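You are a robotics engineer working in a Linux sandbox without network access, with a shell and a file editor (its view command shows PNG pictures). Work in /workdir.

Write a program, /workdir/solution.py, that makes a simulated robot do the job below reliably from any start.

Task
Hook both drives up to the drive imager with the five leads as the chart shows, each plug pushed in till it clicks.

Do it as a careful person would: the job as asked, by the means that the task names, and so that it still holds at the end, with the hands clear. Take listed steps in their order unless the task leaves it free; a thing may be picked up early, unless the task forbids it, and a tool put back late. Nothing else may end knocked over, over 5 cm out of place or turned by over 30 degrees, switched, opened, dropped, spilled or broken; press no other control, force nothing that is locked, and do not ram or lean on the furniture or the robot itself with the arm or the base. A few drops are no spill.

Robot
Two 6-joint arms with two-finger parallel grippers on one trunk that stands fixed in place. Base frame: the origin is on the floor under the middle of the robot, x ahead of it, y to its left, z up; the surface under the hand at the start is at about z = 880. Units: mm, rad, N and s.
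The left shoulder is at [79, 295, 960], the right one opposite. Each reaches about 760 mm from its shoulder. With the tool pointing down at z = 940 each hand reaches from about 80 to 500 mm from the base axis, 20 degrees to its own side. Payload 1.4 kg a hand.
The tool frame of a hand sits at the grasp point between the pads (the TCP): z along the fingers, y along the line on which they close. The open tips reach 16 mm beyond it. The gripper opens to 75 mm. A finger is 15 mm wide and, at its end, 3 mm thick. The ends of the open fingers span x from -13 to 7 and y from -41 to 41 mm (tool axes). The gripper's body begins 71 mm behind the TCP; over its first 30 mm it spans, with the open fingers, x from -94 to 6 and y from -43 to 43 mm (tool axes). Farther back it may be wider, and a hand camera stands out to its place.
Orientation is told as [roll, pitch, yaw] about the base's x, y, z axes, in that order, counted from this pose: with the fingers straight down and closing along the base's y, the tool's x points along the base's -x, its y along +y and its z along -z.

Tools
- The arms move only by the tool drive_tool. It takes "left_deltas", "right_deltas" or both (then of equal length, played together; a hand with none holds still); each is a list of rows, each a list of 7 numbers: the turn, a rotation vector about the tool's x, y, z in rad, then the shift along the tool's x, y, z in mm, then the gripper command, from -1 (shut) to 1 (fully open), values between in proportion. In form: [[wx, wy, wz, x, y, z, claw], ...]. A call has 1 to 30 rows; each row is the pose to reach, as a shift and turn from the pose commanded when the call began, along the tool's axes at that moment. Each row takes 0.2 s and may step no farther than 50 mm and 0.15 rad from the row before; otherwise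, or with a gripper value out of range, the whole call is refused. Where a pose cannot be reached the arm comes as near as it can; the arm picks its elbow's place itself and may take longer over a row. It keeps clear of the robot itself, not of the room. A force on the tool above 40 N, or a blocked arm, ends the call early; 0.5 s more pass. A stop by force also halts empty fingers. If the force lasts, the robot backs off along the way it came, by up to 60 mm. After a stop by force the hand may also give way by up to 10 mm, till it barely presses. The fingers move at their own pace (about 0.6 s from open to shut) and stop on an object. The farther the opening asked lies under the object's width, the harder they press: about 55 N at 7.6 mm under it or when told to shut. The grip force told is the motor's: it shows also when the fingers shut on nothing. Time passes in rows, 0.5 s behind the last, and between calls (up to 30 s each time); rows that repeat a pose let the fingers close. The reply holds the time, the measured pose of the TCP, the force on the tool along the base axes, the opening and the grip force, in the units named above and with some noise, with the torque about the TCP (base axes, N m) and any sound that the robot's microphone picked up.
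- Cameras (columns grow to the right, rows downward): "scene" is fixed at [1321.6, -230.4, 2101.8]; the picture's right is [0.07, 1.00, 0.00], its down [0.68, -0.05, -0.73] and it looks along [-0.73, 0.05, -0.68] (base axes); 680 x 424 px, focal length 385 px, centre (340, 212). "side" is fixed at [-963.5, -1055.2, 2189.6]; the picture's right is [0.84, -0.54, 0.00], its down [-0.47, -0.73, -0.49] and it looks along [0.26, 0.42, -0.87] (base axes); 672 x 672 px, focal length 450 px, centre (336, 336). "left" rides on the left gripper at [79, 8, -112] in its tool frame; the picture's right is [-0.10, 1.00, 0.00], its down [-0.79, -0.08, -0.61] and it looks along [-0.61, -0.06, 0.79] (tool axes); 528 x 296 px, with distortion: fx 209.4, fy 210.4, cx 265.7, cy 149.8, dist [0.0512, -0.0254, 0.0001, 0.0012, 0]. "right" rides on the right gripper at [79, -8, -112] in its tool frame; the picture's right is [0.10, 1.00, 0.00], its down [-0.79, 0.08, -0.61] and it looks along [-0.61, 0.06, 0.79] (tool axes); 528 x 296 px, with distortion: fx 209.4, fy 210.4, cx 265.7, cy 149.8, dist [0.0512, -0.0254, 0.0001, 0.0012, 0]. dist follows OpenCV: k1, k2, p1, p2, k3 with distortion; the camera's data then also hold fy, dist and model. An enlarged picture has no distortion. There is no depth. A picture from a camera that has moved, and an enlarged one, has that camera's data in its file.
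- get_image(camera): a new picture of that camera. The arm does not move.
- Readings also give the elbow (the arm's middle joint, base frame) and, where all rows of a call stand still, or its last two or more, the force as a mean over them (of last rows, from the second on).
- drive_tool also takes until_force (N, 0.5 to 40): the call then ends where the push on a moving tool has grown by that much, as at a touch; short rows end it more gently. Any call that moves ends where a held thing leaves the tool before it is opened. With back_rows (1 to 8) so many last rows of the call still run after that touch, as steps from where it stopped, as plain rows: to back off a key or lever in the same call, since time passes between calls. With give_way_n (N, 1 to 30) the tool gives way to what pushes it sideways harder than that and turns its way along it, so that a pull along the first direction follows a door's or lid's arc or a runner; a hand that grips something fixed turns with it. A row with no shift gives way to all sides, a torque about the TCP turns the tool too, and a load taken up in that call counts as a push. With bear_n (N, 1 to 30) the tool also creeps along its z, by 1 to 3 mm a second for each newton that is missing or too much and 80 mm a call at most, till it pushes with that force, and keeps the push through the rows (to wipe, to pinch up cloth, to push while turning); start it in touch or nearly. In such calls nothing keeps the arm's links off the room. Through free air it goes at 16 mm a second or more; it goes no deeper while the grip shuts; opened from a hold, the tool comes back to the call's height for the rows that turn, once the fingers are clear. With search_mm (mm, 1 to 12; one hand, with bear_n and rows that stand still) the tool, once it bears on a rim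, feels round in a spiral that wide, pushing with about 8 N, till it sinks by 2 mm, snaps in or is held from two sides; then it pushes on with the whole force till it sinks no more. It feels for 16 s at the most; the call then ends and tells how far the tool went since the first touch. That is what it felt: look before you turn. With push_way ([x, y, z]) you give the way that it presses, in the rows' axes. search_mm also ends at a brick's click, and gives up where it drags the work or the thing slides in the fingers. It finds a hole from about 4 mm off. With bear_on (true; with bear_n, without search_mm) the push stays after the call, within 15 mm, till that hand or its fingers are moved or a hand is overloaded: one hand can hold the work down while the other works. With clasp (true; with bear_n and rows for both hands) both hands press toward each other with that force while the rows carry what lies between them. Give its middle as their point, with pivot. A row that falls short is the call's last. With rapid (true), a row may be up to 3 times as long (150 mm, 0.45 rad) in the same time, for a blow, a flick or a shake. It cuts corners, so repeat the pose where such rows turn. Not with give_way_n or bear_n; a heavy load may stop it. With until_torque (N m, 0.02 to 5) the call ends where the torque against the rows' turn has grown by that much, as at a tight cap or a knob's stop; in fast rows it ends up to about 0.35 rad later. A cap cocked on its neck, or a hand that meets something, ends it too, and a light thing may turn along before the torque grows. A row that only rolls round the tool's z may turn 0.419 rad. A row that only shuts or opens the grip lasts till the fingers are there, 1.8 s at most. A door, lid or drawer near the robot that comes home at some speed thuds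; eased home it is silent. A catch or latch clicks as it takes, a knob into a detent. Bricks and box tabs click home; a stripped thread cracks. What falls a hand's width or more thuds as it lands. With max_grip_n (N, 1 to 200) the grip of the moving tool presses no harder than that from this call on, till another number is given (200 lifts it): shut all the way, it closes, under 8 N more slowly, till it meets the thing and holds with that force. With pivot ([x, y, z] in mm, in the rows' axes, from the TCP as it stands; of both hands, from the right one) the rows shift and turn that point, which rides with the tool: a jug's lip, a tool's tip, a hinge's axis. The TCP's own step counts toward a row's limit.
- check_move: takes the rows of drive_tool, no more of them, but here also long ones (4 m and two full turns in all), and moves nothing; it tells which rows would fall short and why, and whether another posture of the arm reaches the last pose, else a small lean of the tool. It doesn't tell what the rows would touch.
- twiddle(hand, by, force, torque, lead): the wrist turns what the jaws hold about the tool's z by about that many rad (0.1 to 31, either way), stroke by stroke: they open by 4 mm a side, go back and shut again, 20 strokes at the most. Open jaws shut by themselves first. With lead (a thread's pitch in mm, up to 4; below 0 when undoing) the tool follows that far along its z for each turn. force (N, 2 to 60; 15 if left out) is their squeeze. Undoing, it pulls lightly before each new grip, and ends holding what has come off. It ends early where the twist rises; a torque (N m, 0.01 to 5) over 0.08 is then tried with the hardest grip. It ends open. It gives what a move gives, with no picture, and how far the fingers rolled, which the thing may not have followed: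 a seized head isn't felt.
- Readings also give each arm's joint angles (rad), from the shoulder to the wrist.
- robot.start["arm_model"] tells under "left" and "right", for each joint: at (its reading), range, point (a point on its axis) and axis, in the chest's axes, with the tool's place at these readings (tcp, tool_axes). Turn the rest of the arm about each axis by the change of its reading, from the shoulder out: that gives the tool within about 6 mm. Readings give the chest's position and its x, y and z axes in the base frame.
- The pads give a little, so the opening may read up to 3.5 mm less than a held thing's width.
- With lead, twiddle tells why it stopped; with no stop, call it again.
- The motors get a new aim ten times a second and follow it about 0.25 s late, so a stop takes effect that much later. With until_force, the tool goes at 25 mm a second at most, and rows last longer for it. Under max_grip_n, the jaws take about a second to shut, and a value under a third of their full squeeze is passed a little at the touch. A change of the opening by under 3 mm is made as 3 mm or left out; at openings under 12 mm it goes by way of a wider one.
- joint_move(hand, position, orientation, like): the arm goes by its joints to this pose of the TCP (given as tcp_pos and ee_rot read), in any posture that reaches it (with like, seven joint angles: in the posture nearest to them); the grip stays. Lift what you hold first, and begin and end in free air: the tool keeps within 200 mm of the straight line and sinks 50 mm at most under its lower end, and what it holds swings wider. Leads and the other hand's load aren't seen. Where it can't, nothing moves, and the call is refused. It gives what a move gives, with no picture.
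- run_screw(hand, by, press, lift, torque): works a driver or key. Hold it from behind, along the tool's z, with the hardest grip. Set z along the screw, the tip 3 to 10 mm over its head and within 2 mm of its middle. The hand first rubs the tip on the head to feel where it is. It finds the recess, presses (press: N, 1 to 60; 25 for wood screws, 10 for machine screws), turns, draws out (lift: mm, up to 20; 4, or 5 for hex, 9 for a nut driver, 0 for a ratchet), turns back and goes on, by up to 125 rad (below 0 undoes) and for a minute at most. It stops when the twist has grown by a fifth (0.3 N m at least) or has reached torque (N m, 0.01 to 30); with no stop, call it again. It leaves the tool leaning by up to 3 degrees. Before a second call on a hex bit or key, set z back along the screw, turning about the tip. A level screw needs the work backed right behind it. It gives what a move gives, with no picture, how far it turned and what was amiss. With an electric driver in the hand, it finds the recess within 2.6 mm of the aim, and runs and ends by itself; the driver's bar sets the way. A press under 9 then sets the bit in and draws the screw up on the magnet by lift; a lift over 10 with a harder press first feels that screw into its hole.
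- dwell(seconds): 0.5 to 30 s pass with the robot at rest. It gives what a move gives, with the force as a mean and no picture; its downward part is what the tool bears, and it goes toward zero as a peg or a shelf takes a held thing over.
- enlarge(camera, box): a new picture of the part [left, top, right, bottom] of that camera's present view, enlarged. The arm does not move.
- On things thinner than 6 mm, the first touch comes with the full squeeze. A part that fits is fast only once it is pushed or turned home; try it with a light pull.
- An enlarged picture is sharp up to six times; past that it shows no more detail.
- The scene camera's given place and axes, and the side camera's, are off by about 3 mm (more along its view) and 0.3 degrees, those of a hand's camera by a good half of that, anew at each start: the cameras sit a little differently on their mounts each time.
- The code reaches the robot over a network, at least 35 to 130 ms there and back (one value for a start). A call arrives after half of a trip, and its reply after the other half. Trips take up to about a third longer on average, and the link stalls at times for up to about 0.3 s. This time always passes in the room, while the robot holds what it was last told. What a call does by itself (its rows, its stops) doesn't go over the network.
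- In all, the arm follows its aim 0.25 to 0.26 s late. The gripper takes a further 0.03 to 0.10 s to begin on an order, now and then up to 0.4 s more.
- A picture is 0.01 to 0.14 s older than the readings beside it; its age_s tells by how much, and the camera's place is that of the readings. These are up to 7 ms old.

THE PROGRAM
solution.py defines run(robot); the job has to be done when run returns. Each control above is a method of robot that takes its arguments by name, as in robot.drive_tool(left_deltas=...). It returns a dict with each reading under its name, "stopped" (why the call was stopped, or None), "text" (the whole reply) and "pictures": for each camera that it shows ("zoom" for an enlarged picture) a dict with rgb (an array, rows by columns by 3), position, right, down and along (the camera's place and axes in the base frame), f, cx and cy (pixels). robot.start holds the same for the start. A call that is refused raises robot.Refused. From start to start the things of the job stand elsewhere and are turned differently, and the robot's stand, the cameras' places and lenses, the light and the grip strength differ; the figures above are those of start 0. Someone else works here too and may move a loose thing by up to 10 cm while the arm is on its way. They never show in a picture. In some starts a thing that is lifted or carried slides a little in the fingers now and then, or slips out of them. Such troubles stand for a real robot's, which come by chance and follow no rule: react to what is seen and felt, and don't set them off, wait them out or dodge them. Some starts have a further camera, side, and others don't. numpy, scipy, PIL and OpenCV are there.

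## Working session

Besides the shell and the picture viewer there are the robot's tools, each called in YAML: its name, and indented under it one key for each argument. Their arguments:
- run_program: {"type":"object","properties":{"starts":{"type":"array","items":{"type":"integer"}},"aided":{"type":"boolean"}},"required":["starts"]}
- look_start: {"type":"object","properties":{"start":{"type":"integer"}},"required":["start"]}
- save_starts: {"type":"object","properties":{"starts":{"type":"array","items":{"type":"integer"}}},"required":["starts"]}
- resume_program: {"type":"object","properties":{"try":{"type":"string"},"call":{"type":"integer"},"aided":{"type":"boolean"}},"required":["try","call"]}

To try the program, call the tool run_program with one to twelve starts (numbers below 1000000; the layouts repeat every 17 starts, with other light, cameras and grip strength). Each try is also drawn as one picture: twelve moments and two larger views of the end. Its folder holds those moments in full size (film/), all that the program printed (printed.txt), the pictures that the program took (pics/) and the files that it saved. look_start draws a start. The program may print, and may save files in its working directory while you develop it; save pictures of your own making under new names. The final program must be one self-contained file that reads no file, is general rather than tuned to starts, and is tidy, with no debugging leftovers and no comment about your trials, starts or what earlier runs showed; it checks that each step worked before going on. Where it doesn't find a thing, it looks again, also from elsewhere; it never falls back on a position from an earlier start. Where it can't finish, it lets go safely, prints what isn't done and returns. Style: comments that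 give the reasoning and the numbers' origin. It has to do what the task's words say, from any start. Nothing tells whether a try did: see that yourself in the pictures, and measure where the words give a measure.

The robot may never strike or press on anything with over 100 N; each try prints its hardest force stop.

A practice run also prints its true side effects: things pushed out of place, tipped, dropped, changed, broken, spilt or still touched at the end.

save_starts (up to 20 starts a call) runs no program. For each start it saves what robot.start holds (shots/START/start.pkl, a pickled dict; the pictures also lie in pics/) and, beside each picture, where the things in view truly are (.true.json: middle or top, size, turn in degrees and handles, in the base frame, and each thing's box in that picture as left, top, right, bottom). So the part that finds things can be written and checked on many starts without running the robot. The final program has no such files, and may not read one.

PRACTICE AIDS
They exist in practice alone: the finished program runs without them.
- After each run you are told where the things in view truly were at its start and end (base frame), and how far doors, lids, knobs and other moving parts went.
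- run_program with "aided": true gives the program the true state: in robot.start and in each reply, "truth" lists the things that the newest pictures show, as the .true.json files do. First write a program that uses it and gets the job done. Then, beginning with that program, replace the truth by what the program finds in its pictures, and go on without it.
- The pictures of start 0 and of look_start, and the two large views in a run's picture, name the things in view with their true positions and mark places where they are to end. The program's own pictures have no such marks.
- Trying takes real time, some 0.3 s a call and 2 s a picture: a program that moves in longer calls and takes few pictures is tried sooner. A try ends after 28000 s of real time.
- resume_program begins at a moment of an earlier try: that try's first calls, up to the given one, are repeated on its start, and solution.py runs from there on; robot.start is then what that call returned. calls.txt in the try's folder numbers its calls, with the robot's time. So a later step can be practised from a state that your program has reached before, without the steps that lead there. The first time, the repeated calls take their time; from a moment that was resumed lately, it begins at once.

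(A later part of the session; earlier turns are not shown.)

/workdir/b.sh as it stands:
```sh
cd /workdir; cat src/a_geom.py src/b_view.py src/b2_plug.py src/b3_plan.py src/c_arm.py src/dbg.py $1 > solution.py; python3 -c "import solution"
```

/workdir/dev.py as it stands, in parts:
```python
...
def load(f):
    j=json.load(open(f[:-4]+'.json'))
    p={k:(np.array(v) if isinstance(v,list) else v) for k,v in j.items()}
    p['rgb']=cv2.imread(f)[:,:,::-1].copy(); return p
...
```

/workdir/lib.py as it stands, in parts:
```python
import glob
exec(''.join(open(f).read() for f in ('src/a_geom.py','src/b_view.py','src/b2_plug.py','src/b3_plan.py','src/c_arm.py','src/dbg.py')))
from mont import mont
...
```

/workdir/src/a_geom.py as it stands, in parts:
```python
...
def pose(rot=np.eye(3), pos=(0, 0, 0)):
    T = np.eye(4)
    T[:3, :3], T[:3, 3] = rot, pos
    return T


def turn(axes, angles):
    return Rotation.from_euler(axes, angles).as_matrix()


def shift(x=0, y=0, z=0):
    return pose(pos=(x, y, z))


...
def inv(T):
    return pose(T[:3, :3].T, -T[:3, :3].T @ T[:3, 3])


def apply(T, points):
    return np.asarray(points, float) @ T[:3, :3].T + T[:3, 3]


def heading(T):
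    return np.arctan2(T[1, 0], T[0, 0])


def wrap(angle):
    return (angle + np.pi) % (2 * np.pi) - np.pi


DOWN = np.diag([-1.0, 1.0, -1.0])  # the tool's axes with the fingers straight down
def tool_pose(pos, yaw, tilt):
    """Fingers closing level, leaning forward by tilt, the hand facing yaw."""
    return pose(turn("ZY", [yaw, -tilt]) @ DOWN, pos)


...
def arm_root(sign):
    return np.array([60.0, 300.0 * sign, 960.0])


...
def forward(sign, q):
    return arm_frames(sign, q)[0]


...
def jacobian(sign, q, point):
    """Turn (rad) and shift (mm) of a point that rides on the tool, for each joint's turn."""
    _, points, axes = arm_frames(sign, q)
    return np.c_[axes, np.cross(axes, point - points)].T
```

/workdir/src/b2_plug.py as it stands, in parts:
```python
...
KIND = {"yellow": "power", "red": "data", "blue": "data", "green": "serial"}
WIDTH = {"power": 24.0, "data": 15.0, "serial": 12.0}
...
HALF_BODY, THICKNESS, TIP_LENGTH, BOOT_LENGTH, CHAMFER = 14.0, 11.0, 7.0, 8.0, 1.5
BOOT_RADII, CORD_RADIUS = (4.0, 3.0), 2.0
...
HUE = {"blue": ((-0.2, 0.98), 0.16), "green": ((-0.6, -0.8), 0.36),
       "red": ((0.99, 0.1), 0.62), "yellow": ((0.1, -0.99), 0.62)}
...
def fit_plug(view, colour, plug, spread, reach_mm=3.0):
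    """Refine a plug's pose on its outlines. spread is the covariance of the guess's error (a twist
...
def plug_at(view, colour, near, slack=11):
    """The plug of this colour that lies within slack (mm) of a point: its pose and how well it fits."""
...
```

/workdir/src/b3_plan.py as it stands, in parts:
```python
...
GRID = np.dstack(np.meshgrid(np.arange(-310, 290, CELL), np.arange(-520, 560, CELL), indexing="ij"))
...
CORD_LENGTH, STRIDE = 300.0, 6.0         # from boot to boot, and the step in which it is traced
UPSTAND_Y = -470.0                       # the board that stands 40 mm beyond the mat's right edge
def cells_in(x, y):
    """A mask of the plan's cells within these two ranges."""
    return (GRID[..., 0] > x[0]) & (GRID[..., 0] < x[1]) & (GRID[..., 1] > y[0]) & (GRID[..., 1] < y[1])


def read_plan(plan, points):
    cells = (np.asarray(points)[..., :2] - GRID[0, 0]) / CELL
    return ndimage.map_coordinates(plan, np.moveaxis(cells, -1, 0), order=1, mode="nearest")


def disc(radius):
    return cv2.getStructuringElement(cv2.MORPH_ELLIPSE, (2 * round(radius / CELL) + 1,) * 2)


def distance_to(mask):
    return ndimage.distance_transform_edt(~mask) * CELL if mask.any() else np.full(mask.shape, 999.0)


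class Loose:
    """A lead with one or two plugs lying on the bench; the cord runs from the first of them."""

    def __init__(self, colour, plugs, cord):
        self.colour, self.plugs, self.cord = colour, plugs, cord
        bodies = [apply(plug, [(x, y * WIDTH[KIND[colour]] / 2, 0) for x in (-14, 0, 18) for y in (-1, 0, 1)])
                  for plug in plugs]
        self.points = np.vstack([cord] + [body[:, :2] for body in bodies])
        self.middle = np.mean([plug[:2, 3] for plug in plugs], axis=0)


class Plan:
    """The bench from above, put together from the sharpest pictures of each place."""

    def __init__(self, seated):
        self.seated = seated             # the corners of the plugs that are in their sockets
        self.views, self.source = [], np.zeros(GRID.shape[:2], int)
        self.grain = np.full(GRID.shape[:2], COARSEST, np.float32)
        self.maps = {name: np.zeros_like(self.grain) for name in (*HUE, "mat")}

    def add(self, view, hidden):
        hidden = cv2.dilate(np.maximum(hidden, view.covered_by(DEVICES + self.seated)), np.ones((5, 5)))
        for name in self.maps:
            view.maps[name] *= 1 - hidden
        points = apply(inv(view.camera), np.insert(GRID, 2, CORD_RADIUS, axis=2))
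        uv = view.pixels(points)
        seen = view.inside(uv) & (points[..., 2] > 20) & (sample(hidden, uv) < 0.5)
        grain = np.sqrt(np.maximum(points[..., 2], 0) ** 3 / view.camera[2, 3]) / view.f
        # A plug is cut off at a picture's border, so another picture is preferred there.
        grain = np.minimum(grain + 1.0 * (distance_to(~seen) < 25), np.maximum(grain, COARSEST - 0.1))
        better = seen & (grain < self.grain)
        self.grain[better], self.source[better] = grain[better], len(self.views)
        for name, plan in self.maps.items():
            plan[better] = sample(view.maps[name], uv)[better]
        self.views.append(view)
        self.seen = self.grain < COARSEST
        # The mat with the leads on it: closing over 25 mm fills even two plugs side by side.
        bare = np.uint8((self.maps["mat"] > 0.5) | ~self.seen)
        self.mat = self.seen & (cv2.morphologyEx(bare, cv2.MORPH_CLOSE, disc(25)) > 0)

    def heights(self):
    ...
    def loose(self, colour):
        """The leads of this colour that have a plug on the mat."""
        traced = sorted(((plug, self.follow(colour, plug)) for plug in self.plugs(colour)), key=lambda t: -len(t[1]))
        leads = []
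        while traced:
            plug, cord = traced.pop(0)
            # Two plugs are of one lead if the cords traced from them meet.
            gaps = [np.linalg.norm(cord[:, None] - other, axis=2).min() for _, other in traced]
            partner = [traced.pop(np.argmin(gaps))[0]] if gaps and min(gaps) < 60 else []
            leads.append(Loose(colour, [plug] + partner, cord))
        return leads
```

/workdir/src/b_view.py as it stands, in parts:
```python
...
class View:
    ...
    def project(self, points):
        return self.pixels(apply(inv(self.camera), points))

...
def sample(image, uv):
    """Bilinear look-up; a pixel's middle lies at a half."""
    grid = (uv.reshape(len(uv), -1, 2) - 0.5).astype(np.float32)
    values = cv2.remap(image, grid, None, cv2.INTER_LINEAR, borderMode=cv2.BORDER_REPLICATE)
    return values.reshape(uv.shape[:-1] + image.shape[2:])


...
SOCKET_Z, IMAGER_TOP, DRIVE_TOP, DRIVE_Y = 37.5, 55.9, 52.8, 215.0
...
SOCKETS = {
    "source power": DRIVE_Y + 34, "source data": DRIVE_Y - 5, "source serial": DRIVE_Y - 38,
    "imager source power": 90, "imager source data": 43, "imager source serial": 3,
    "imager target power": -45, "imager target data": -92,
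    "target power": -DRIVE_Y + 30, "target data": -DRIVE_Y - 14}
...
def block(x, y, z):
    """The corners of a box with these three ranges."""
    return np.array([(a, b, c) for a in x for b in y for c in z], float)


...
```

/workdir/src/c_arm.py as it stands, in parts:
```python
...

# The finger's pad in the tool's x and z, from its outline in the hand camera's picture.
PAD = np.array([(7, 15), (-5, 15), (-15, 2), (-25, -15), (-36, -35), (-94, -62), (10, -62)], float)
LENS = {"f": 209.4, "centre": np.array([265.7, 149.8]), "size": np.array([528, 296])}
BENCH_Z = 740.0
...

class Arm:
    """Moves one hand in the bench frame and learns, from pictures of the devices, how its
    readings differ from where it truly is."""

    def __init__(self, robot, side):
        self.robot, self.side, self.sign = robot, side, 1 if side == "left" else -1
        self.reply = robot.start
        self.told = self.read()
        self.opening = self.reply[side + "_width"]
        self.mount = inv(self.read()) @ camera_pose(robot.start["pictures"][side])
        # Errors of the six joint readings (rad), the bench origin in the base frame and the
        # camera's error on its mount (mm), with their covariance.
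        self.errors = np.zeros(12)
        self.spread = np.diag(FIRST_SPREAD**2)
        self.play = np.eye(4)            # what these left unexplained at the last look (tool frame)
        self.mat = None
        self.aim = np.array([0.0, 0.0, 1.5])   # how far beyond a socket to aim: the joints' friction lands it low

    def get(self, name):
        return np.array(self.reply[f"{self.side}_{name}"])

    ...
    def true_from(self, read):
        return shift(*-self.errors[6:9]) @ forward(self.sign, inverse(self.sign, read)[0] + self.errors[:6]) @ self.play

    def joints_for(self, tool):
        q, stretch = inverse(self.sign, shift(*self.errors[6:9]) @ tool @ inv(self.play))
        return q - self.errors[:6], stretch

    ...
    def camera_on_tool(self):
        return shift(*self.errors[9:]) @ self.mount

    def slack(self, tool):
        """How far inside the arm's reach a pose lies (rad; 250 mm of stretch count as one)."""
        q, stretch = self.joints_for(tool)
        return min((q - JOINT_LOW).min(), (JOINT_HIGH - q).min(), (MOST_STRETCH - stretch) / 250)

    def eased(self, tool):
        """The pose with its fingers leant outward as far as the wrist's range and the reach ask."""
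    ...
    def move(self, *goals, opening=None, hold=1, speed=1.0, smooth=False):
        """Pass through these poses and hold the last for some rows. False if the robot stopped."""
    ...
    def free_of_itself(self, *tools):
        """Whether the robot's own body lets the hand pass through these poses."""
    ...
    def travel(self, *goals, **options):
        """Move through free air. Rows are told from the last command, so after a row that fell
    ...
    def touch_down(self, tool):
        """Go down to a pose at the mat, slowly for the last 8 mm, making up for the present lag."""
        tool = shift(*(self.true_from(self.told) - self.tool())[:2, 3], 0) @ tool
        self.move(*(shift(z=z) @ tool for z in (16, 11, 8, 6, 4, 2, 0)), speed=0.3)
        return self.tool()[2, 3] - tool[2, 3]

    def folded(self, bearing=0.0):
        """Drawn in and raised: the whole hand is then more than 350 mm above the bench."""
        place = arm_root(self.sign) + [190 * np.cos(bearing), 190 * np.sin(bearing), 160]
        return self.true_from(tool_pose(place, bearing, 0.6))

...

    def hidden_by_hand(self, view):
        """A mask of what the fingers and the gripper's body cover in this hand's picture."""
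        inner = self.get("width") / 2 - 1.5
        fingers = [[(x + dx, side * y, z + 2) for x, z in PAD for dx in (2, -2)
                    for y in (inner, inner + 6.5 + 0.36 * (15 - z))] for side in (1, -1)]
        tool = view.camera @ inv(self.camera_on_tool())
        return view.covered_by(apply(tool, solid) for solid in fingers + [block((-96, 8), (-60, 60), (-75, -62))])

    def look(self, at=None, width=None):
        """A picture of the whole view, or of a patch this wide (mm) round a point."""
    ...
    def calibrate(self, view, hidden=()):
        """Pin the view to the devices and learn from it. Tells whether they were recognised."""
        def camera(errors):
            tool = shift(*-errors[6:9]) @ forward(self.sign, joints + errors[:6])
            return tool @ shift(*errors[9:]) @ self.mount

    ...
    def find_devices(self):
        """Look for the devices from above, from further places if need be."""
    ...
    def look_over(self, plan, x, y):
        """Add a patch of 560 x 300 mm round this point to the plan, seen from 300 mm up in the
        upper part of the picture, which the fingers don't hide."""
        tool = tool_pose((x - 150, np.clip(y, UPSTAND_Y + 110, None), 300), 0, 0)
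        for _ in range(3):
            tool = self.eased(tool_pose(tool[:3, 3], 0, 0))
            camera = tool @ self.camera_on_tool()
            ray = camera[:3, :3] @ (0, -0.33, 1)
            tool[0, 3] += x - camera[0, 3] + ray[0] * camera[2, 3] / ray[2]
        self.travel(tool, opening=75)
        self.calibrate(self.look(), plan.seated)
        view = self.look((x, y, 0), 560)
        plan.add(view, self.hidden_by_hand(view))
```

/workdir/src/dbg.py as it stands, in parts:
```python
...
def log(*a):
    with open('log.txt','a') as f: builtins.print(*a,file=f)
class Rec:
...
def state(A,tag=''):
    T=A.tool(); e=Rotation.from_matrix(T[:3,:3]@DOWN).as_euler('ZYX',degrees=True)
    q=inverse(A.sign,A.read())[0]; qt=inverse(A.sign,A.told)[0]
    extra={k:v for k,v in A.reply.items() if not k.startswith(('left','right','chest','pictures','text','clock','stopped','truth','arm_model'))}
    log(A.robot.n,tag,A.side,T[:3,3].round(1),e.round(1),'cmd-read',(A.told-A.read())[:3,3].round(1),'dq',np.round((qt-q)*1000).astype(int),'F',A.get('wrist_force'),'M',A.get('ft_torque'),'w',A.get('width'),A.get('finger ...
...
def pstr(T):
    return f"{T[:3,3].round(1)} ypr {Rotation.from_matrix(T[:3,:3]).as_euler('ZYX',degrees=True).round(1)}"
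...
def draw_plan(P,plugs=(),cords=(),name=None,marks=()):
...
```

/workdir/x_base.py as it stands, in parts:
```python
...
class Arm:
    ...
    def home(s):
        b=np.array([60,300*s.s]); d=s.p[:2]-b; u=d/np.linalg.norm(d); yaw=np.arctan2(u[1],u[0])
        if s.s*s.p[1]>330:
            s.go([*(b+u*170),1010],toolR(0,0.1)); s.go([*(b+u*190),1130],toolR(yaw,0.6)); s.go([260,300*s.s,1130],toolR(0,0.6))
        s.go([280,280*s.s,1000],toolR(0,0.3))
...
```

View /workdir/v/a.png

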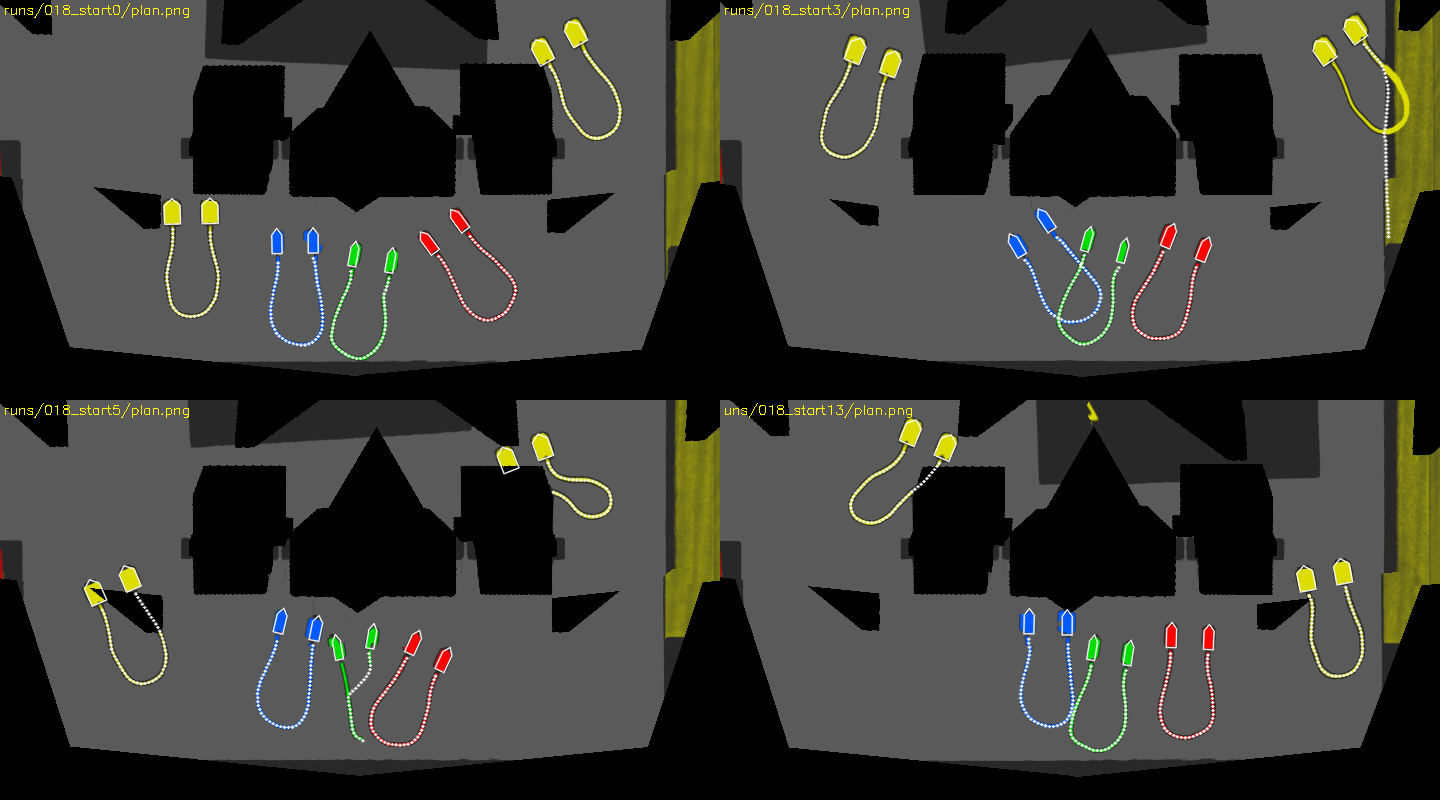

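```bash
cd /workdir && python3 - <<'E'
s=open('src/b3_plan.py').read()
old=s[s.index('class Loose'):s.index('class Plan')]
new='''class Loose:
    """A lead with one or two plugs lying on the bench, and the cord as traced from each."""

    def __init__(self, colour, plugs, cords):
        self.colour, self.plugs, self.cords = colour, plugs, cords
        bodies = [apply(plug, [(x, y * WIDTH[KIND[colour]] / 2, 0) for x in (-14, 0, 18) for y in (-1, 0, 1)])
                  for plug in plugs]
        self.points = np.vstack([*cords, *(body[:, :2] for body in bodies)])
        self.middle = np.mean([plug[:2, 3] for plug in plugs], axis=0)

    def gap_to(self, points):
        return np.linalg.norm(np.asarray(points)[..., None, :2] - self.points, axis=-1).min(-1)

    def lies_in(self, x, y):
        return np.any(np.all((self.points > (x[0], y[0])) & (self.points < (x[1], y[1])), axis=1))


'''
s=s.replace(old,new)
old=s[s.index("            gaps = [np.linalg"):]
new='''            gaps = [np.linalg.norm(cord[:, None] - other, axis=2).min() for _, other in traced]
            partner = [traced.pop(np.argmin(gaps))] if gaps and min(gaps) < 60 else []
            leads.append(Loose(colour, *zip((plug, cord), *partner)))
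        return leads

    def clearance(self, but=None):
        """Each cell's distance to the nearest lead, loose or plugged in, but for one."""
        taken = np.zeros(GRID.shape[:2], bool)
        for colour in HUE:
            cells = (self.maps[colour] > 0.3) & self.mat
            if but and colour == but.colour:
                cells[cells] = but.gap_to(GRID[cells]) > 16
            taken |= cells
        for corners in self.seated:
            taken |= cells_in(*np.sort(corners, axis=0)[[0, -1]].T[:2])
        return distance_to(taken)

    def lies_on(self, upper, lower):
        """Whether one lead hides more of another, along that one's middle line, than the other way round."""
        def hides(a, b):
            line = np.vstack([cord[:-1] + np.diff(cord, axis=0) * t for cord in b.cords for t in np.arange(4) / 4])
            line = line[a.gap_to(line) < 8]
            return np.clip(read_plan(self.maps[a.colour] - self.maps[b.colour], line) - 0.2, 0, 1).sum()
        return hides(upper, lower) > 0.3 + hides(lower, upper)
'''
s=s.replace(old,new)
s=s.replace('''        self.mat = self.seen & (cv2.morphologyEx(bare, cv2.MORPH_CLOSE, disc(25)) > 0)
''','''        self.mat = self.seen & (cv2.erode(cv2.dilate(bare, disc(25)), disc(29)) > 0)
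''').replace("closing over 25 mm fills even two plugs side by side.","25 mm fill even two plugs side by side; its rim is left out.")
open('src/b3_plan.py','w').write(s)

s=open('src/c_arm.py').read()
s=s.replace("UPSTAND_Y + 110, None), 300), 0, 0)","UPSTAND_Y + 110, None), 335), 0, 0)").replace("seen from 300 mm up","seen from 335 mm up")
s=s.replace("ray = camera[:3, :3] @ (0, -0.33, 1)","ray = camera[:3, :3] @ (0, -0.36, 1)")
old=s[s.index('    def folded'):s.index('    def hidden_by_hand')]
new='''    def folded(self, outward):
        """Drawn in and raised: the whole hand is then more than 370 mm above the bench."""
        bearing = self.sign * outward
        place = arm_root(self.sign) + [190 * np.cos(bearing), 190 * np.sin(bearing), 180]
        return self.true_from(tool_pose(place, bearing, 0.6))

    def park(self):
        """Fold the arm first and only then swing it, so that it passes over what stands by."""
        if np.linalg.norm((self.true_from(self.told) - self.folded(0.4))[:3, 3]) > 20:
            x, y, _ = self.told[:3, 3] - arm_root(self.sign)
            self.move(self.folded(max(0.0, self.sign * np.arctan2(y, x))), self.folded(0.4), opening=75, hold=0)

'''
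s=s.replace(old,new)
s=s.replace('''# The finger's pad in''','''# The finger's pad in''')
s=s.replace('''LENS = {''','''LENS = {''')
s=s.replace('''

class Arm:''','''

def hand_points(opening):
    """Points on the fingers, the gripper's body and the camera (tool frame)."""
    pad = np.vstack([np.linspace(a, b, 6) for a, b in zip(PAD, np.roll(PAD, -1, axis=0))])
    fingers = [(x, side * y, z) for x, z in pad for side in (1, -1)
               for y in (opening / 2, opening / 2 + 3 + 0.36 * (15 - z))]
    body = block(np.linspace(-94, 10, 5), np.linspace(-55, 55, 5), (-71, -130, -200))
    return np.vstack([fingers, body, block((65, 95), (-24, 24), (-127, -97))])


def keeps_clear(heights, tool, opening):
    points = apply(tool, hand_points(opening))
    return np.all(points[:, 2] > read_plan(heights, points) - 5)


class Arm:''')
open('src/c_arm.py','w').write(s)
E
cat > src/d_skill.py <<'E'


# ---------------------------------------------------------------- carrying a lead by its cord

PLUG_LENGTH = BOOT_LENGTH + 2 * HALF_BODY + TIP_LENGTH
FINGER_TIP = 16.0
LANDING_X = -38.0          # where the hanging plugs touch down, clear of the devices' fronts
LAID_PLUGS = [(x, y) for x in (-90, -70, -50, -30) for y in (38, -38)]     # where they end, about the lead's middle


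def lean_of(tool):
    return np.arccos(-tool[2, 2])


class CordGrip:
    """A way to pinch a cord: the tool's pose, and how much cord hangs on the longer side."""

    def __init__(self, arm, point, yaw, longer):
        self.arm, self.point, self.longer = arm, point, longer
        self.tool = tool_pose((*point, FINGER_TIP), yaw, 0)
        for _ in range(2):      # a leaning finger touches with its rear corner
            rot = arm.eased(pose(turn("z", yaw) @ DOWN, self.tool[:3, 3]))[:3, :3]
            self.tool = pose(rot, (*point, 0) - rot @ (1 + 6 * np.clip(-5 * rot[2, 0], -1, 1), 0, FINGER_TIP))
        self.lay_yaw = self.cost = None

    def lay_path(self, y):
        """Over the site, down till the plugs touch, then back and down as fast as cord is paid out."""
        hanging = FINGER_TIP + self.longer + PLUG_LENGTH - 12
        end = max(LANDING_X - hanging + 12, -243)
        spots = [(LANDING_X, hanging + 65), (LANDING_X, hanging), (LANDING_X - 22, hanging - 12),
                 (LANDING_X - 65, hanging - 47), (end + 38, 70), (end, 23)]
        return [self.arm.eased(tool_pose((x, y, z), self.lay_yaw, 0)) for x, z in spots]


def cord_grips(arm, lead, plan, avoid):
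    """The ways in which this arm can take a lead near the middle of its cord, the best first."""
    heights, clearance, inland = plan.heights(), plan.clearance(lead), distance_to(~plan.mat)
    grips = []
    for cord in lead.cords:
        ways = np.unwrap(np.arctan2(*np.diff(cord, axis=0).T[::-1]))
        for k in range(7, min(len(cord) - 2, 27), 2):
            point, way = cord[k], ways[k - 1:k + 1].mean()
            room = read_plan(clearance, [point])[0]
            if room < 9 or read_plan(inland, [point])[0] < 3:
                continue
            for reverse, skew in itertools.product((0, np.pi), (0, 0.4, -0.4)):
                grip = CordGrip(arm, point, way + reverse + skew, max(k * STRIDE, CORD_LENGTH - k * STRIDE))
                lean, uneven = lean_of(grip.tool), abs(grip.tool[2, 1])
                if arm.slack(grip.tool) < -0.02 or lean > 0.7 or uneven > 0.22 or not keeps_clear(heights, grip.tool, 22):
                    continue
                # Laid with the same turn of its U, the lead keeps the same side up.
                same_side = wrap(-np.sign(ways[-1] - ways[0] + 1e-9) * np.pi / 2 + reverse)
                grip.lay_yaw = -arm.sign * np.pi / 2
                grip.cost = (grip.longer - CORD_LENGTH / 2 + 40 * lean + 100 * uneven + 25 * abs(skew)
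                             + 6 * max(0, 16 - room) + 60 * (abs(same_side - grip.lay_yaw) > 1)
                             + 80 * sum(np.linalg.norm(point - spot) < 30 for spot in avoid))
                grips.append(grip)
    return sorted(grips, key=lambda grip: grip.cost)


def cord_offset(arm, colour, tool, point):
    """How far beside this point, along the fingers' closing line, the cord runs; None if it doesn't."""
    view = arm.look((*point, CORD_RADIUS), 130)
    across, along = tool[:2, 1] / np.linalg.norm(tool[:2, 1]), turn("z", np.pi / 2)[:2, :2] @ tool[:2, 1]
    steps = np.arange(-14, 14.1, 0.5)
    spots = point + steps[:, None, None] * across + np.array([-2, 0, 2])[:, None] * along
    found = sample(view.maps[colour], view.project(np.insert(spots, 2, CORD_RADIUS, axis=2))).mean(1)
    found = ndimage.uniform_filter1d(found, 9)
    best = (found - 0.01 * np.abs(steps)).argmax()
    return steps[best] * across if found[best] > 0.4 else None


def holds_cord(arm):
    """A cord reads about 2 mm in the shut fingers, nothing 0, and two cords over 5."""
    return 0.8 < arm.get("width") < 4.0


def carry(lead, grip, y):
    """Lift a lead by its cord till the plugs hang, and lay it down with them facing the devices."""
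    arm, tool = grip.arm, grip.tool
    if not arm.travel(shift(z=130) @ tool, shift(z=30) @ tool, opening=22):
        return False
    offset = cord_offset(arm, lead.colour, tool, grip.point)
    log("   cord offset", offset)  #dbg
    if offset is not None:
        tool = shift(*offset, -2) @ tool
        arm.touch_down(tool); state(arm, "   down")  #dbg
        arm.move(opening=0, hold=4); state(arm, "   shut")  #dbg
    if offset is None or not holds_cord(arm):
        arm.move(opening=22, hold=2)
        arm.travel(shift(z=130) @ tool)
        return False
    path = grip.lay_path(y)
    # Rising toward the plugs lifts them from where they lie instead of dragging them.
    over = grip.point + 0.7 * (lead.middle - grip.point) * (lead.middle[0] < LANDING_X + 30)
    top = tool_pose((over[0], max(over[1], UPSTAND_Y + 125), path[0][2, 3]), grip.lay_yaw, 0)
    carried = (arm.move(shift(z=35) @ tool, speed=0.4, hold=0)
               and arm.move(top, path[0], path[1], speed=0.6, smooth=True) and holds_cord(arm)
               and arm.move(*path[2:], speed=0.5))
    state(arm, "   laid")  #dbg
    arm.move(opening=30, hold=2)
    here = arm.tool()
    arm.travel(shift(z=max(0, 130 - here[2, 3])) @ here)
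    return carried


# ---------------------------------------------------------------- taking a plug and pushing it home

NOSE = HALF_BODY + TIP_LENGTH
TILTS = (0.5, 0.62, 0.38, 0.74, 0.26)
# The joints give like springs (N mm / rad): measured from the lag behind the command under load.
STIFFNESS = np.array([80, 80, 80, 10, 10, 10]) * 1000.0


def plug_grip(plug, tilt):
    """The tool's pose on a plug's rear half, which leaves 6 mm between fingers and device when it
    is home. The fingers' ends are then 1 mm above the mat."""
    place = apply(plug, (-7, 0, 0))
    return tool_pose((*place[:2], place[2] - 4.5 + 15 * np.cos(tilt) + 7 * abs(np.sin(tilt))), heading(plug), tilt)


def seat_of(y):
    """The pose of a plug that is home in the socket at y."""
    return shift(-HALF_BODY, y, SOCKET_Z)


def plug_solid(plug, kind, margin):
    half = np.array([-1, 1])
    return apply(plug, block((-HALF_BODY - BOOT_LENGTH - margin, NOSE + margin),
                             half * (WIDTH[kind] / 2 + margin), half * (THICKNESS / 2 + margin)))


def lies_flat(plug):
    return plug[2, 2] > 0.9


def tilt_for(arm, plug, kind, y, heights):
    """The hand's tilt with which it can take this plug and push it into the socket at y, if any."""
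    for tilt in TILTS:
        tool = plug_grip(plug, tilt)
        if (arm.slack(tool) > 0 and arm.slack(plug_grip(seat_of(y), tilt)) > 0.05
                and keeps_clear(heights, tool, WIDTH[kind] + 10)):
            return tilt
    return None


def in_hand(arm, view, colour, held):
    """The plug's pose in the tool's frame, found anew from this guess; None if it isn't there."""
    tool = view.camera @ inv(arm.camera_on_tool())
    best = (None, 0.0)
    for turned, reach in ((0, 2), (0, 5), (0.3, 5), (-0.3, 5)):
        guess = tool @ held @ pose(turn("y", turned))
        spread = np.diag((np.array([0.02, 0.04, 0.02, 0.7, 0.4, 0.7]) * reach) ** 2)
        best = max(best, fit_plug(view, colour, guess, spread, reach), key=lambda fit: fit[1])
        if best[1] > 0.75:
            break
    log("    in hand", pstr(inv(tool) @ best[0]), round(best[1], 2))  #dbg
    return inv(tool) @ best[0] if best[1] > 0.55 else None


def take_plug(arm, colour, plug, tilt, heights):
    """Pick a plug off the bench. Gives its pose in the tool's frame, or None."""
    width = WIDTH[KIND[colour]]
    tool = plug_grip(plug, tilt)
    if not arm.travel(shift(z=100) @ tool, shift(z=28) @ tool, opening=width + 22):
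        return None
    # It may have been moved since the last look.
    found, share = plug_at(arm.look(plug[:3, 3], 100), colour, plug[:3, 3])
    log("   hover", found is not None and pstr(found), share)  #dbg
    if share > 0.6 and lies_flat(found) and abs(wrap(heading(found) - heading(plug))) < 0.4:
        tool = plug_grip(found, tilt)
        if keeps_clear(heights, tool, width + 10):
            arm.opening = width + 10
            short = arm.touch_down(tool); state(arm, "   down")  #dbg
            held = inv(arm.tool()) @ found
            if short < 4.5:
                arm.move(opening=0, hold=3); state(arm, "   shut")  #dbg
                # The pads give by about 1 mm; a cord pinched along with the plug would add 3.
                if -2.6 < arm.get("width") - width < 0.6:
                    held[1, 3] = 0
                    return held
                arm.move(opening=width + 10, hold=2)
    arm.travel(shift(z=100) @ tool)
    return None


def pressing(arm, plug, held, force):
    """The command that keeps the held plug in this pose while it presses on with a force: the
    joints are sent as far beyond their places as their springs give under it."""
    tool = plug @ inv(held)
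    q = arm.joints_for(tool)[0]
    read = forward(arm.sign, q) @ held
    torques = jacobian(arm.sign, q, apply(read, (NOSE, 0, 0)))[3:].T @ read[:3, 0] * force
    return arm.true_from(forward(arm.sign, q + torques / STIFFNESS))


def sight(arm, colour, held, y, seated):
    """See plug and socket in one picture. Gives the plug's pose in the hand and where its tip is,
    counted from the socket's mouth; None for both if either isn't recognised."""
    view = arm.look((-10, y, SOCKET_Z), 190)
    held = in_hand(arm, view, colour, held)
    if held is None:
        return None, None
    in_camera = inv(arm.camera_on_tool()) @ held
    if not arm.calibrate(view, seated + [plug_solid(view.camera @ in_camera, KIND[colour], 2)]):
        return None, None
    log("    tip", pstr(shift(0, -y, -SOCKET_Z) @ view.camera @ in_camera @ shift(NOSE)))  #dbg
    return arm.camera_on_tool() @ in_camera, apply(view.camera @ in_camera, (NOSE, 0, 0)) - (0, y, SOCKET_Z)


def push_home(arm, colour, held, y, seated):
    """Bring the held plug to the socket at y and push till it clicks. Tells whether it did."""
    def aimed(depth, force=0.0):
        return pressing(arm, shift(depth - TIP_LENGTH, *arm.aim) @ seat_of(y), held, force)

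    here = arm.tool()
    over = shift(z=36) @ aimed(-16)
    if not arm.move(shift(min(0, -45 - here[0, 3]), 0, 22) @ here, shift(z=over[2, 3] - here[2, 3]) @ here, over,
                    aimed(-13), speed=0.6):
        return False
    for attempt in range(8):
        held, tip = sight(arm, colour, held, y, seated)
        if held is None:
            return False
        # One unbroken run: started anew, the joints stick and jump. It ends leaning on with 4 N.
        arm.move(aimed(-12), *(aimed(d) for d in (-9, -6, -3, 0, 2)), *(aimed(2, f) for f in (1, 2.5, 4)))
        held, tip = sight(arm, colour, held, y, seated)
        if held is None:
            return False
        if np.abs(tip[1:]).max() < 1.3:
            for force in (14, 18, 22, 26, 30, 34):
                # Up and down again in one call, or the robot would take itself for blocked.
                arm.move(*(aimed(2, force * share) for share in (0.45, 0.7, 1, 1, 1, 0.7, 0.45)), aimed(2, 4))
                log("   push", force, arm.reply.get("heard"), arm.reply["stopped"])  #dbg
                clicked = "snap" in str(arm.reply.get("heard"))
                held, tip = sight(arm, colour, held, y, seated)
                if clicked:
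                    return True
                if held is None:
                    return False
                if tip[0] < 0.5 or arm.reply["stopped"]:
                    break
        arm.aim = arm.aim - 0.6 * np.clip(tip[1:], -4, 4)
        log("   aim", arm.aim)  #dbg
        arm.move(aimed(-13), speed=0.6)
    return False


def let_go(arm, kind):
    """Stop pressing, open a little, since other plugs are near, and rise."""
    here = arm.tool()
    arm.move(here, hold=0)
    arm.move(opening=WIDTH[kind] + 10, hold=3)
    arm.travel(shift(-2, 0, 20) @ here, shift(-20, 0, 70) @ here, speed=0.6)
E
cat > src/e_job.py <<'E'


# ---------------------------------------------------------------- the job

# The chart's five leads, in an order in which each can be laid down between the cords that are
# already plugged in. Of each, the left socket comes first.
CHART = [("blue", "imager target data", "target data"),
         ("green", "source serial", "imager source serial"),
         ("yellow", "imager target power", "target power"),
         ("yellow", "source power", "imager source power"),
         ("red", "source data", "imager source data")]


class Link:
    """A line of the chart."""

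    def __init__(self, colour, *names):
        self.colour, self.kind, self.names = colour, KIND[colour], names
        self.sockets = [SOCKETS[name] for name in names]
        self.open = list(self.sockets)
        self.middle = np.mean(self.sockets)
        self.zone = self.sockets[1] - 25, self.sockets[0] + 25
        self.misses = 0


class Job:
    def __init__(self, robot):
        self.arms = [Arm(robot, "left"), Arm(robot, "right")]
        self.links = [Link(*line) for line in CHART]
        self.plan, self.loose = None, []
        self.avoid = []                 # places where a grip on a cord has failed

    def seated(self):
        return [plug_solid(seat_of(y), link.kind, 1.5) for link in self.links for y in link.sockets if y not in link.open]

    def arm_for(self, y):
        return self.arms[0 if y > 0 else 1]

    def use(self, arm):
        for other in self.arms:
            if other is not arm:
                other.park()
        return arm

    def look_at(self, *patches):
        for x, y in patches:
            self.use(self.arm_for(y)).look_over(self.plan, x, y)
        colours = {link.colour for link in self.links if link.open}
        self.loose = [lead for colour in sorted(colours) for lead in self.plan.loose(colour)]
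        show(self)  #dbg

    def lead_for(self, link):
        """The loose lead that serves this link: of its colour, and nearer to it than to the other such link."""
        def distance(lead, to):
            return np.hypot(lead.middle[0], lead.middle[1] - to.middle)

        rivals = [other for other in self.links if other.colour == link.colour and other.open]
        leads = [lead for lead in self.loose if lead.colour == link.colour]
        if len(leads) < len(rivals):
            leads = [lead for lead in leads if min(rivals, key=lambda to: distance(lead, to)) is link]
        return min(leads, key=lambda lead: distance(lead, link), default=None)

    def survey(self, link):
        """Look till the link's lead is found: in front of the devices, then beside and behind them."""
        side = np.sign(link.middle)
        front = [(-130, 210 * side), (-130, -210 * side)]
        rounds = [[(-130, link.middle)], front] if len(link.open) == 1 else [front[::-1]]
        rounds += [[(130, 350 * side)], [(-60, 400 * side), (-130, 30 * side)], [(130, -350 * side)],
                   [(200, 240 * side), (200, -240 * side)]]
        self.plan = Plan(self.seated())
        for count, patches in enumerate(rounds):
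            self.look_at(*patches)
            lead = self.lead_for(link)
            if lead and (len(lead.plugs) >= len(link.open) or count >= 2):
                return lead
        return None

    def in_the_way(self, link, lead):
        """The other loose lead to move first, if any: one that lies on this or before its sockets."""
        others = [other for other in self.loose if other is not lead]
        blocking = [other for other in others if self.plan.lies_on(other, lead)]
        blocking += [other for other in others if other.lies_in((-240, 0), link.zone)]
        if not blocking:
            return None
        return next((other for other in others if other is not blocking[0] and self.plan.lies_on(other, blocking[0])),
                    blocking[0])

    def site_costs(self, lead, link, serving):
        """For each place along the bench's front, how bad it is for laying this lead down."""
        clearance, sites = self.plan.clearance(lead), {}
        before = self.links[:self.links.index(link)]
        for y in np.arange(UPSTAND_Y + 110, 450, 8):
            room = read_plan(clearance, np.add(LAID_PLUGS, (0, y))).min() - WIDTH[link.kind] / 2
            cost = max(link.sockets[1] + 20 - y, y - link.sockets[0] + 20, 0) + 0.15 * abs(y - link.middle)
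            cost += 0.5 * max(0, 24 - room) ** 2
            cost += 200 * sum(other.lies_in((-245, -10), (y - 58, y + 58)) for other in self.loose if other is not lead)
            if link is not serving:
                cost = 0.3 * cost + 0.7 * (0.5 * max(0, 24 - room) ** 2)
                cost += sum((2000 if other is serving else 150) * (other.zone[0] - 55 < y < other.zone[1] + 55)
                            for other in before if other.open)
            sites[y] = cost
        return sites

    def move_lead(self, lead, serving):
        """Carry a lead toward its sockets, or out of the way of the link that is being served."""
        link = min((link for link in self.links if link.colour == lead.colour and link.open),
                   key=lambda link: abs(link.middle - lead.middle[1]))
        link = serving if lead is self.lead_for(serving) else link
        sites = sorted(self.site_costs(lead, link, serving).items(), key=lambda site: site[1])
        options = []
        for arm in self.arms:
            grips = cord_grips(arm, lead, self.plan, self.avoid)
            for grip in grips[:1] + grips[4:20:5]:
                for y, cost in sites:
                    path = grip.lay_path(y)
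                    if all(arm.slack(T) > -0.02 and lean_of(T) < 0.75 for T in path):
                        options.append((cost + grip.cost + 40 * lean_of(path[1]), grip, y))
                        break
        for cost, grip, y in sorted(options, key=lambda option: option[0]):
            arm = self.use(grip.arm)
            if arm.free_of_itself(shift(z=130) @ grip.tool, grip.tool, *grip.lay_path(y)):
                log("CARRY", lead.colour, lead.middle, "by", arm.side, "at", grip.point, "longer", grip.longer, "lean", round(lean_of(grip.tool), 2), "to", y, "cost", round(grip.cost), round(cost))  #dbg
                if not carry(lead, grip, y):
                    log("  CARRY FAILED")  #dbg
                    self.avoid.append(grip.point)
                return True
        log("NO CARRY", lead.colour, lead.middle, len(options))  #dbg
        return False

    def next_plug(self, link, lead):
        """The plug that can go straight into its socket: it, the socket and the hand's tilt."""
        arm, heights = self.arm_for(link.middle), self.plan.heights()
        plugs = sorted(lead.plugs, key=lambda plug: -plug[1, 3])
        if len(plugs) != len(link.open):
            return None
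        tilts = [tilt_for(arm, plug, link.kind, y, heights) if lies_flat(plug) else None for plug, y in zip(plugs, link.open)]
        if None in tilts:
            return None
        if len(plugs) == 1:
            return plugs[0], link.open[0], tilts[0]
        clearance = self.plan.clearance(lead)
        fingers = [apply(plug, block((-16, -4), np.array([-1, 1]) * (WIDTH[link.kind] / 2 + 4), (0,))) for plug in plugs]
        if max(abs(heading(plug)) for plug in plugs) > 0.8 or read_plan(clearance, np.vstack(fingers)).min() < 2:
            return None
        # The plug that stays must end neither under the first one nor be dragged by it.
        options = []
        for k, way in ((0, -1), (1, 1)):
            x, y = plugs[1 - k][:2, 3] - (0, link.open[k])
            if way * y > 32 and np.hypot(x, y) < 205 and x < -30:
                options.append((np.hypot(x, y), k))
        return (plugs[min(options)[1]], link.open[min(options)[1]], tilts[min(options)[1]]) if options else None

    def plug_in(self, link, plug, y, tilt):
        arm = self.use(self.arm_for(link.middle))
        log("PLUG", link.colour, pstr(plug), "to", y, "tilt", tilt)  #dbg
        held = take_plug(arm, link.colour, plug, tilt, self.plan.heights())
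        if held is None:
            return False
        if push_home(arm, link.colour, held, y, self.seated()):
            link.open.remove(y)
            let_go(arm, link.kind)
            return True
        raise RuntimeError("push failed")

    def connect(self, link):
        for _ in range(14):
            lead = self.survey(link)
            if lead is None:
                return
            other = self.in_the_way(link, lead) if len(link.open) == 2 else None
            step = None if other else self.next_plug(link, lead)
            if step:
                self.plug_in(link, *step)
            elif len(link.open) == 1:
                raise RuntimeError("awkward second plug " + " ".join(map(pstr, lead.plugs)))
            elif not self.move_lead(other or lead, link):
                return
            if not link.open:
                return


def run(robot):
    robot = Rec(robot)  #dbg
    job = Job(robot)
    for arm in job.arms:
        arm.park()
    try:
        if all(job.use(arm).find_devices() for arm in job.arms):
            for link in job.links:
                log("=====", link.names)  #dbg
                job.connect(link)
    except RuntimeError as e:
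        log("ERROR", e)
        return
    for arm in job.arms:
        arm.park()
    log("RESULT", [link.open for link in job.links])  #dbg
E
cat >> src/dbg.py <<'E'
def show(job):
    n=job.arms[0].robot.n
    draw_plan(job.plan,[(l.colour,T) for l in job.loose for T in l.plugs],[c for l in job.loose for c in l.cords],'plan%03d.png'%n)
    log(n,'seen',' | '.join(l.colour+' '+' '.join('(%d,%d,%d%s)'%(T[0,3],T[1,3],np.degrees(heading(T)),'' if lies_flat(T) else ' SIDE') for T in l.plugs)+' %s'%[len(c)*6-6 for c in l.cords] for l in job.loose))
E
sed -i '1i import itertools\n' src/a_geom.py
echo 'cd /workdir; cat src/a_geom.py src/b_view.py src/b2_plug.py src/b3_plan.py src/c_arm.py src/d_skill.py src/e_job.py src/dbg.py $1 > solution.py; python3 -c "import solution"' > b.sh
sed -i "s#'src/c_arm.py',#'src/c_arm.py','src/d_skill.py','src/e_job.py',#" lib.py
sed -i 's/self.aim = np.array(\[0.0, 0.0, 1.5\])/self.aim = np.array([0.0, 1.5])/' src/c_arm.py
python3 - <<'E'
s=open('/workdir/src/dbg.py').read()
s=s.replace("'truth','arm_model'))}","'truth','arm_model','stops so far'))}")
open('/workdir/src/dbg.py','w').write(s)
E
sh b.sh; python3 -m pyflakes solution.py 2>&1 | head
```

```text
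python3.13: No module named pyflakes
```

run_program:
  starts: [1,8]

```text
start 1: the program ran to its end; ended at 834 s after 462 calls; force stops 0; side effects: wrig serial a is still touched; picture: runs/019_start1/film.png
truly, at the start (base frame, mm): red data lead middle [283.0, -25.0, 743.0]; red data plug middle [379.0, -31.0, 745.0], turned -110.0 degrees; red data plug middle [359.0, -84.0, 745.0], turned -110.0 degrees; yellow power lead middle [358.0, 404.0, 743.0]; yellow power plug middle [449.0, 370.0, 745.0], turned -127.0 degrees; yellow power plug middle [415.0, 325.0, 745.0], turned -127.0 degrees; green serial lead middle [287.0, 68.0, 743.0]; green serial plug middle [379.0, 98.0, 745.0], turned -88.0 degrees; green serial plug middle [380.0, 42.0, 745.0], turned -88.0 degrees; yellow power lead middle [463.0, -304.0, 743.0]; yellow power plug middle [556.0, -278.0, 745.0], turned -91.0 degrees; yellow power plug middle [555.0, -334.0, 745.0], turned -91.0 degrees; blue data lead middle [286.0, 173.0, 743.0]; blue data plug middle [379.0, 197.0, 745.0], turned -92.0 degrees; blue data plug middle [377.0, 141.0, 745.0], turned -92.0 degrees
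truly, at the end (base frame, mm): red data lead middle [287.0, 300.0, 753.0]; red data plug middle [392.0, 275.0, 752.0], turned -142.0 degrees; red data plug middle [235.0, 175.0, 747.0], turned -180.0 degrees; yellow power lead middle [358.0, 404.0, 743.0]; yellow power plug middle [449.0, 370.0, 745.0], turned -127.0 degrees; yellow power plug middle [415.0, 325.0, 745.0], turned -127.0 degrees; green serial lead middle [355.0, 216.0, 751.0]; green serial plug middle [462.0, 242.0, 775.0], turned -90.0 degrees; green serial plug middle [418.0, 136.0, 745.0], turned -118.0 degrees; yellow power lead middle [463.0, -304.0, 743.0]; yellow power plug middle [556.0, -278.0, 745.0], turned -91.0 degrees; yellow power plug middle [555.0, -334.0, 745.0], turned -91.0 degrees; blue data lead middle [306.0, -86.0, 743.0]; blue data plug middle [393.0, -22.0, 745.0], turned -71.0 degrees; blue data plug middle [402.0, -130.0, 745.0], turned -94.0 degrees; slim graphics card middle [465.0, 620.0, 783.0], turned -90.0 degrees
solution.py:890: RuntimeWarning: invalid value encountered in arccos
  return np.arccos(-tool[2, 2])

start 8: the program crashed; ended at 392 s after 215 calls; force stops 0; side effects: none; picture: runs/019_start8/film.png
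truly, at the start (base frame, mm): red data lead middle [285.0, -96.0, 743.0]; red data plug middle [380.0, -84.0, 745.0], turned -100.0 degrees; red data plug middle [371.0, -139.0, 745.0], turned -100.0 degrees; yellow power lead middle [393.0, 377.0, 743.0]; yellow power plug middle [465.0, 442.0, 745.0], turned -65.0 degrees; yellow power plug middle [489.0, 391.0, 745.0], turned -65.0 degrees; green serial lead middle [309.0, 32.0, 743.0]; green serial plug middle [403.0, 49.0, 745.0], turned -96.0 degrees; green serial plug middle [397.0, -6.0, 745.0], turned -96.0 degrees; yellow power lead middle [495.0, -385.0, 743.0]; yellow power plug middle [565.0, -318.0, 745.0], turned -63.0 degrees; yellow power plug middle [590.0, -367.0, 745.0], turned -63.0 degrees; blue data lead middle [297.0, 144.0, 743.0]; blue data plug middle [392.0, 158.0, 745.0], turned -99.0 degrees; blue data plug middle [384.0, 103.0, 745.0], turned -99.0 degrees; laser printer cord middle [584.0, -616.0, 937.0]
truly, at the end (base frame, mm): red data lead middle [305.0, 362.0, 744.0]; red data plug middle [415.0, 374.0, 746.0], turned -96.0 degrees; red data plug middle [368.0, 293.0, 746.0], turned -110.0 degrees; yellow power lead middle [395.0, 375.0, 743.0]; yellow power plug middle [465.0, 442.0, 745.0], turned -65.0 degrees; yellow power plug middle [490.0, 391.0, 745.0], turned -60.0 degrees; green serial lead middle [315.0, 103.0, 743.0]; green serial plug middle [402.0, 161.0, 745.0], turned -75.0 degrees; green serial plug middle [409.0, 63.0, 745.0], turned -92.0 degrees; yellow power lead middle [495.0, -385.0, 743.0]; yellow power plug middle [565.0, -318.0, 745.0], turned -63.0 degrees; yellow power plug middle [590.0, -367.0, 745.0], turned -63.0 degrees; blue data lead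 middle [378.0, -145.0, 759.0]; blue data plug middle [466.0, -77.0, 776.0], turned -90.0 degrees; blue data plug middle [466.0, -214.0, 776.0], turned -90.0 degrees; plug-in power module middle [320.0, 573.0, 763.0], turned -90.0 degrees
solution.py:890: RuntimeWarning: invalid value encountered in arccos
  return np.arccos(-tool[2, 2])
Traceback (most recent call last):
  File "solution.py", line 1323, in run
    job.connect(link)
    ~~~~~~~~~~~^^^^^^
  File "solution.py", line 1299, in connect
    lead = self.survey(link)
  File "solution.py", line 1204, in survey
    self.look_at(*patches)
    ~~~~~~~~~~~~^^^^^^^^^^
  File "solution.py", line 1179, in look_at
    self.use(self.arm_for(y)).look_over(self.plan, x, y)
    ~~~~~~~~~~~~~~~~~~~~~~~~~~~~~~~~~~~^^^^^^^^^^^^^^^^^
  File "solution.py", line 875, in look_over
    self.travel(tool, opening=75)
    ~~~~~~~~~~~^^^^^^^^^^^^^^^^^^
  File "solution.py", line 768, in travel
    arrived = self.move(*goals, **options)
  File "solution.py", line 744, in move
    self.reply = self.robot.drive_tool(**self.rows(part))
                 ~~~~~~~~~~~~~~~~~~~~~^^^^^^^^^^^^^^^^^^^
  File "solution.py", line 1339, in f
    r=getattr(s.robot,name)(**kw); s.n+=1; s.last=r
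Refused: row 9 steps farther than a row can; nothing moved
```

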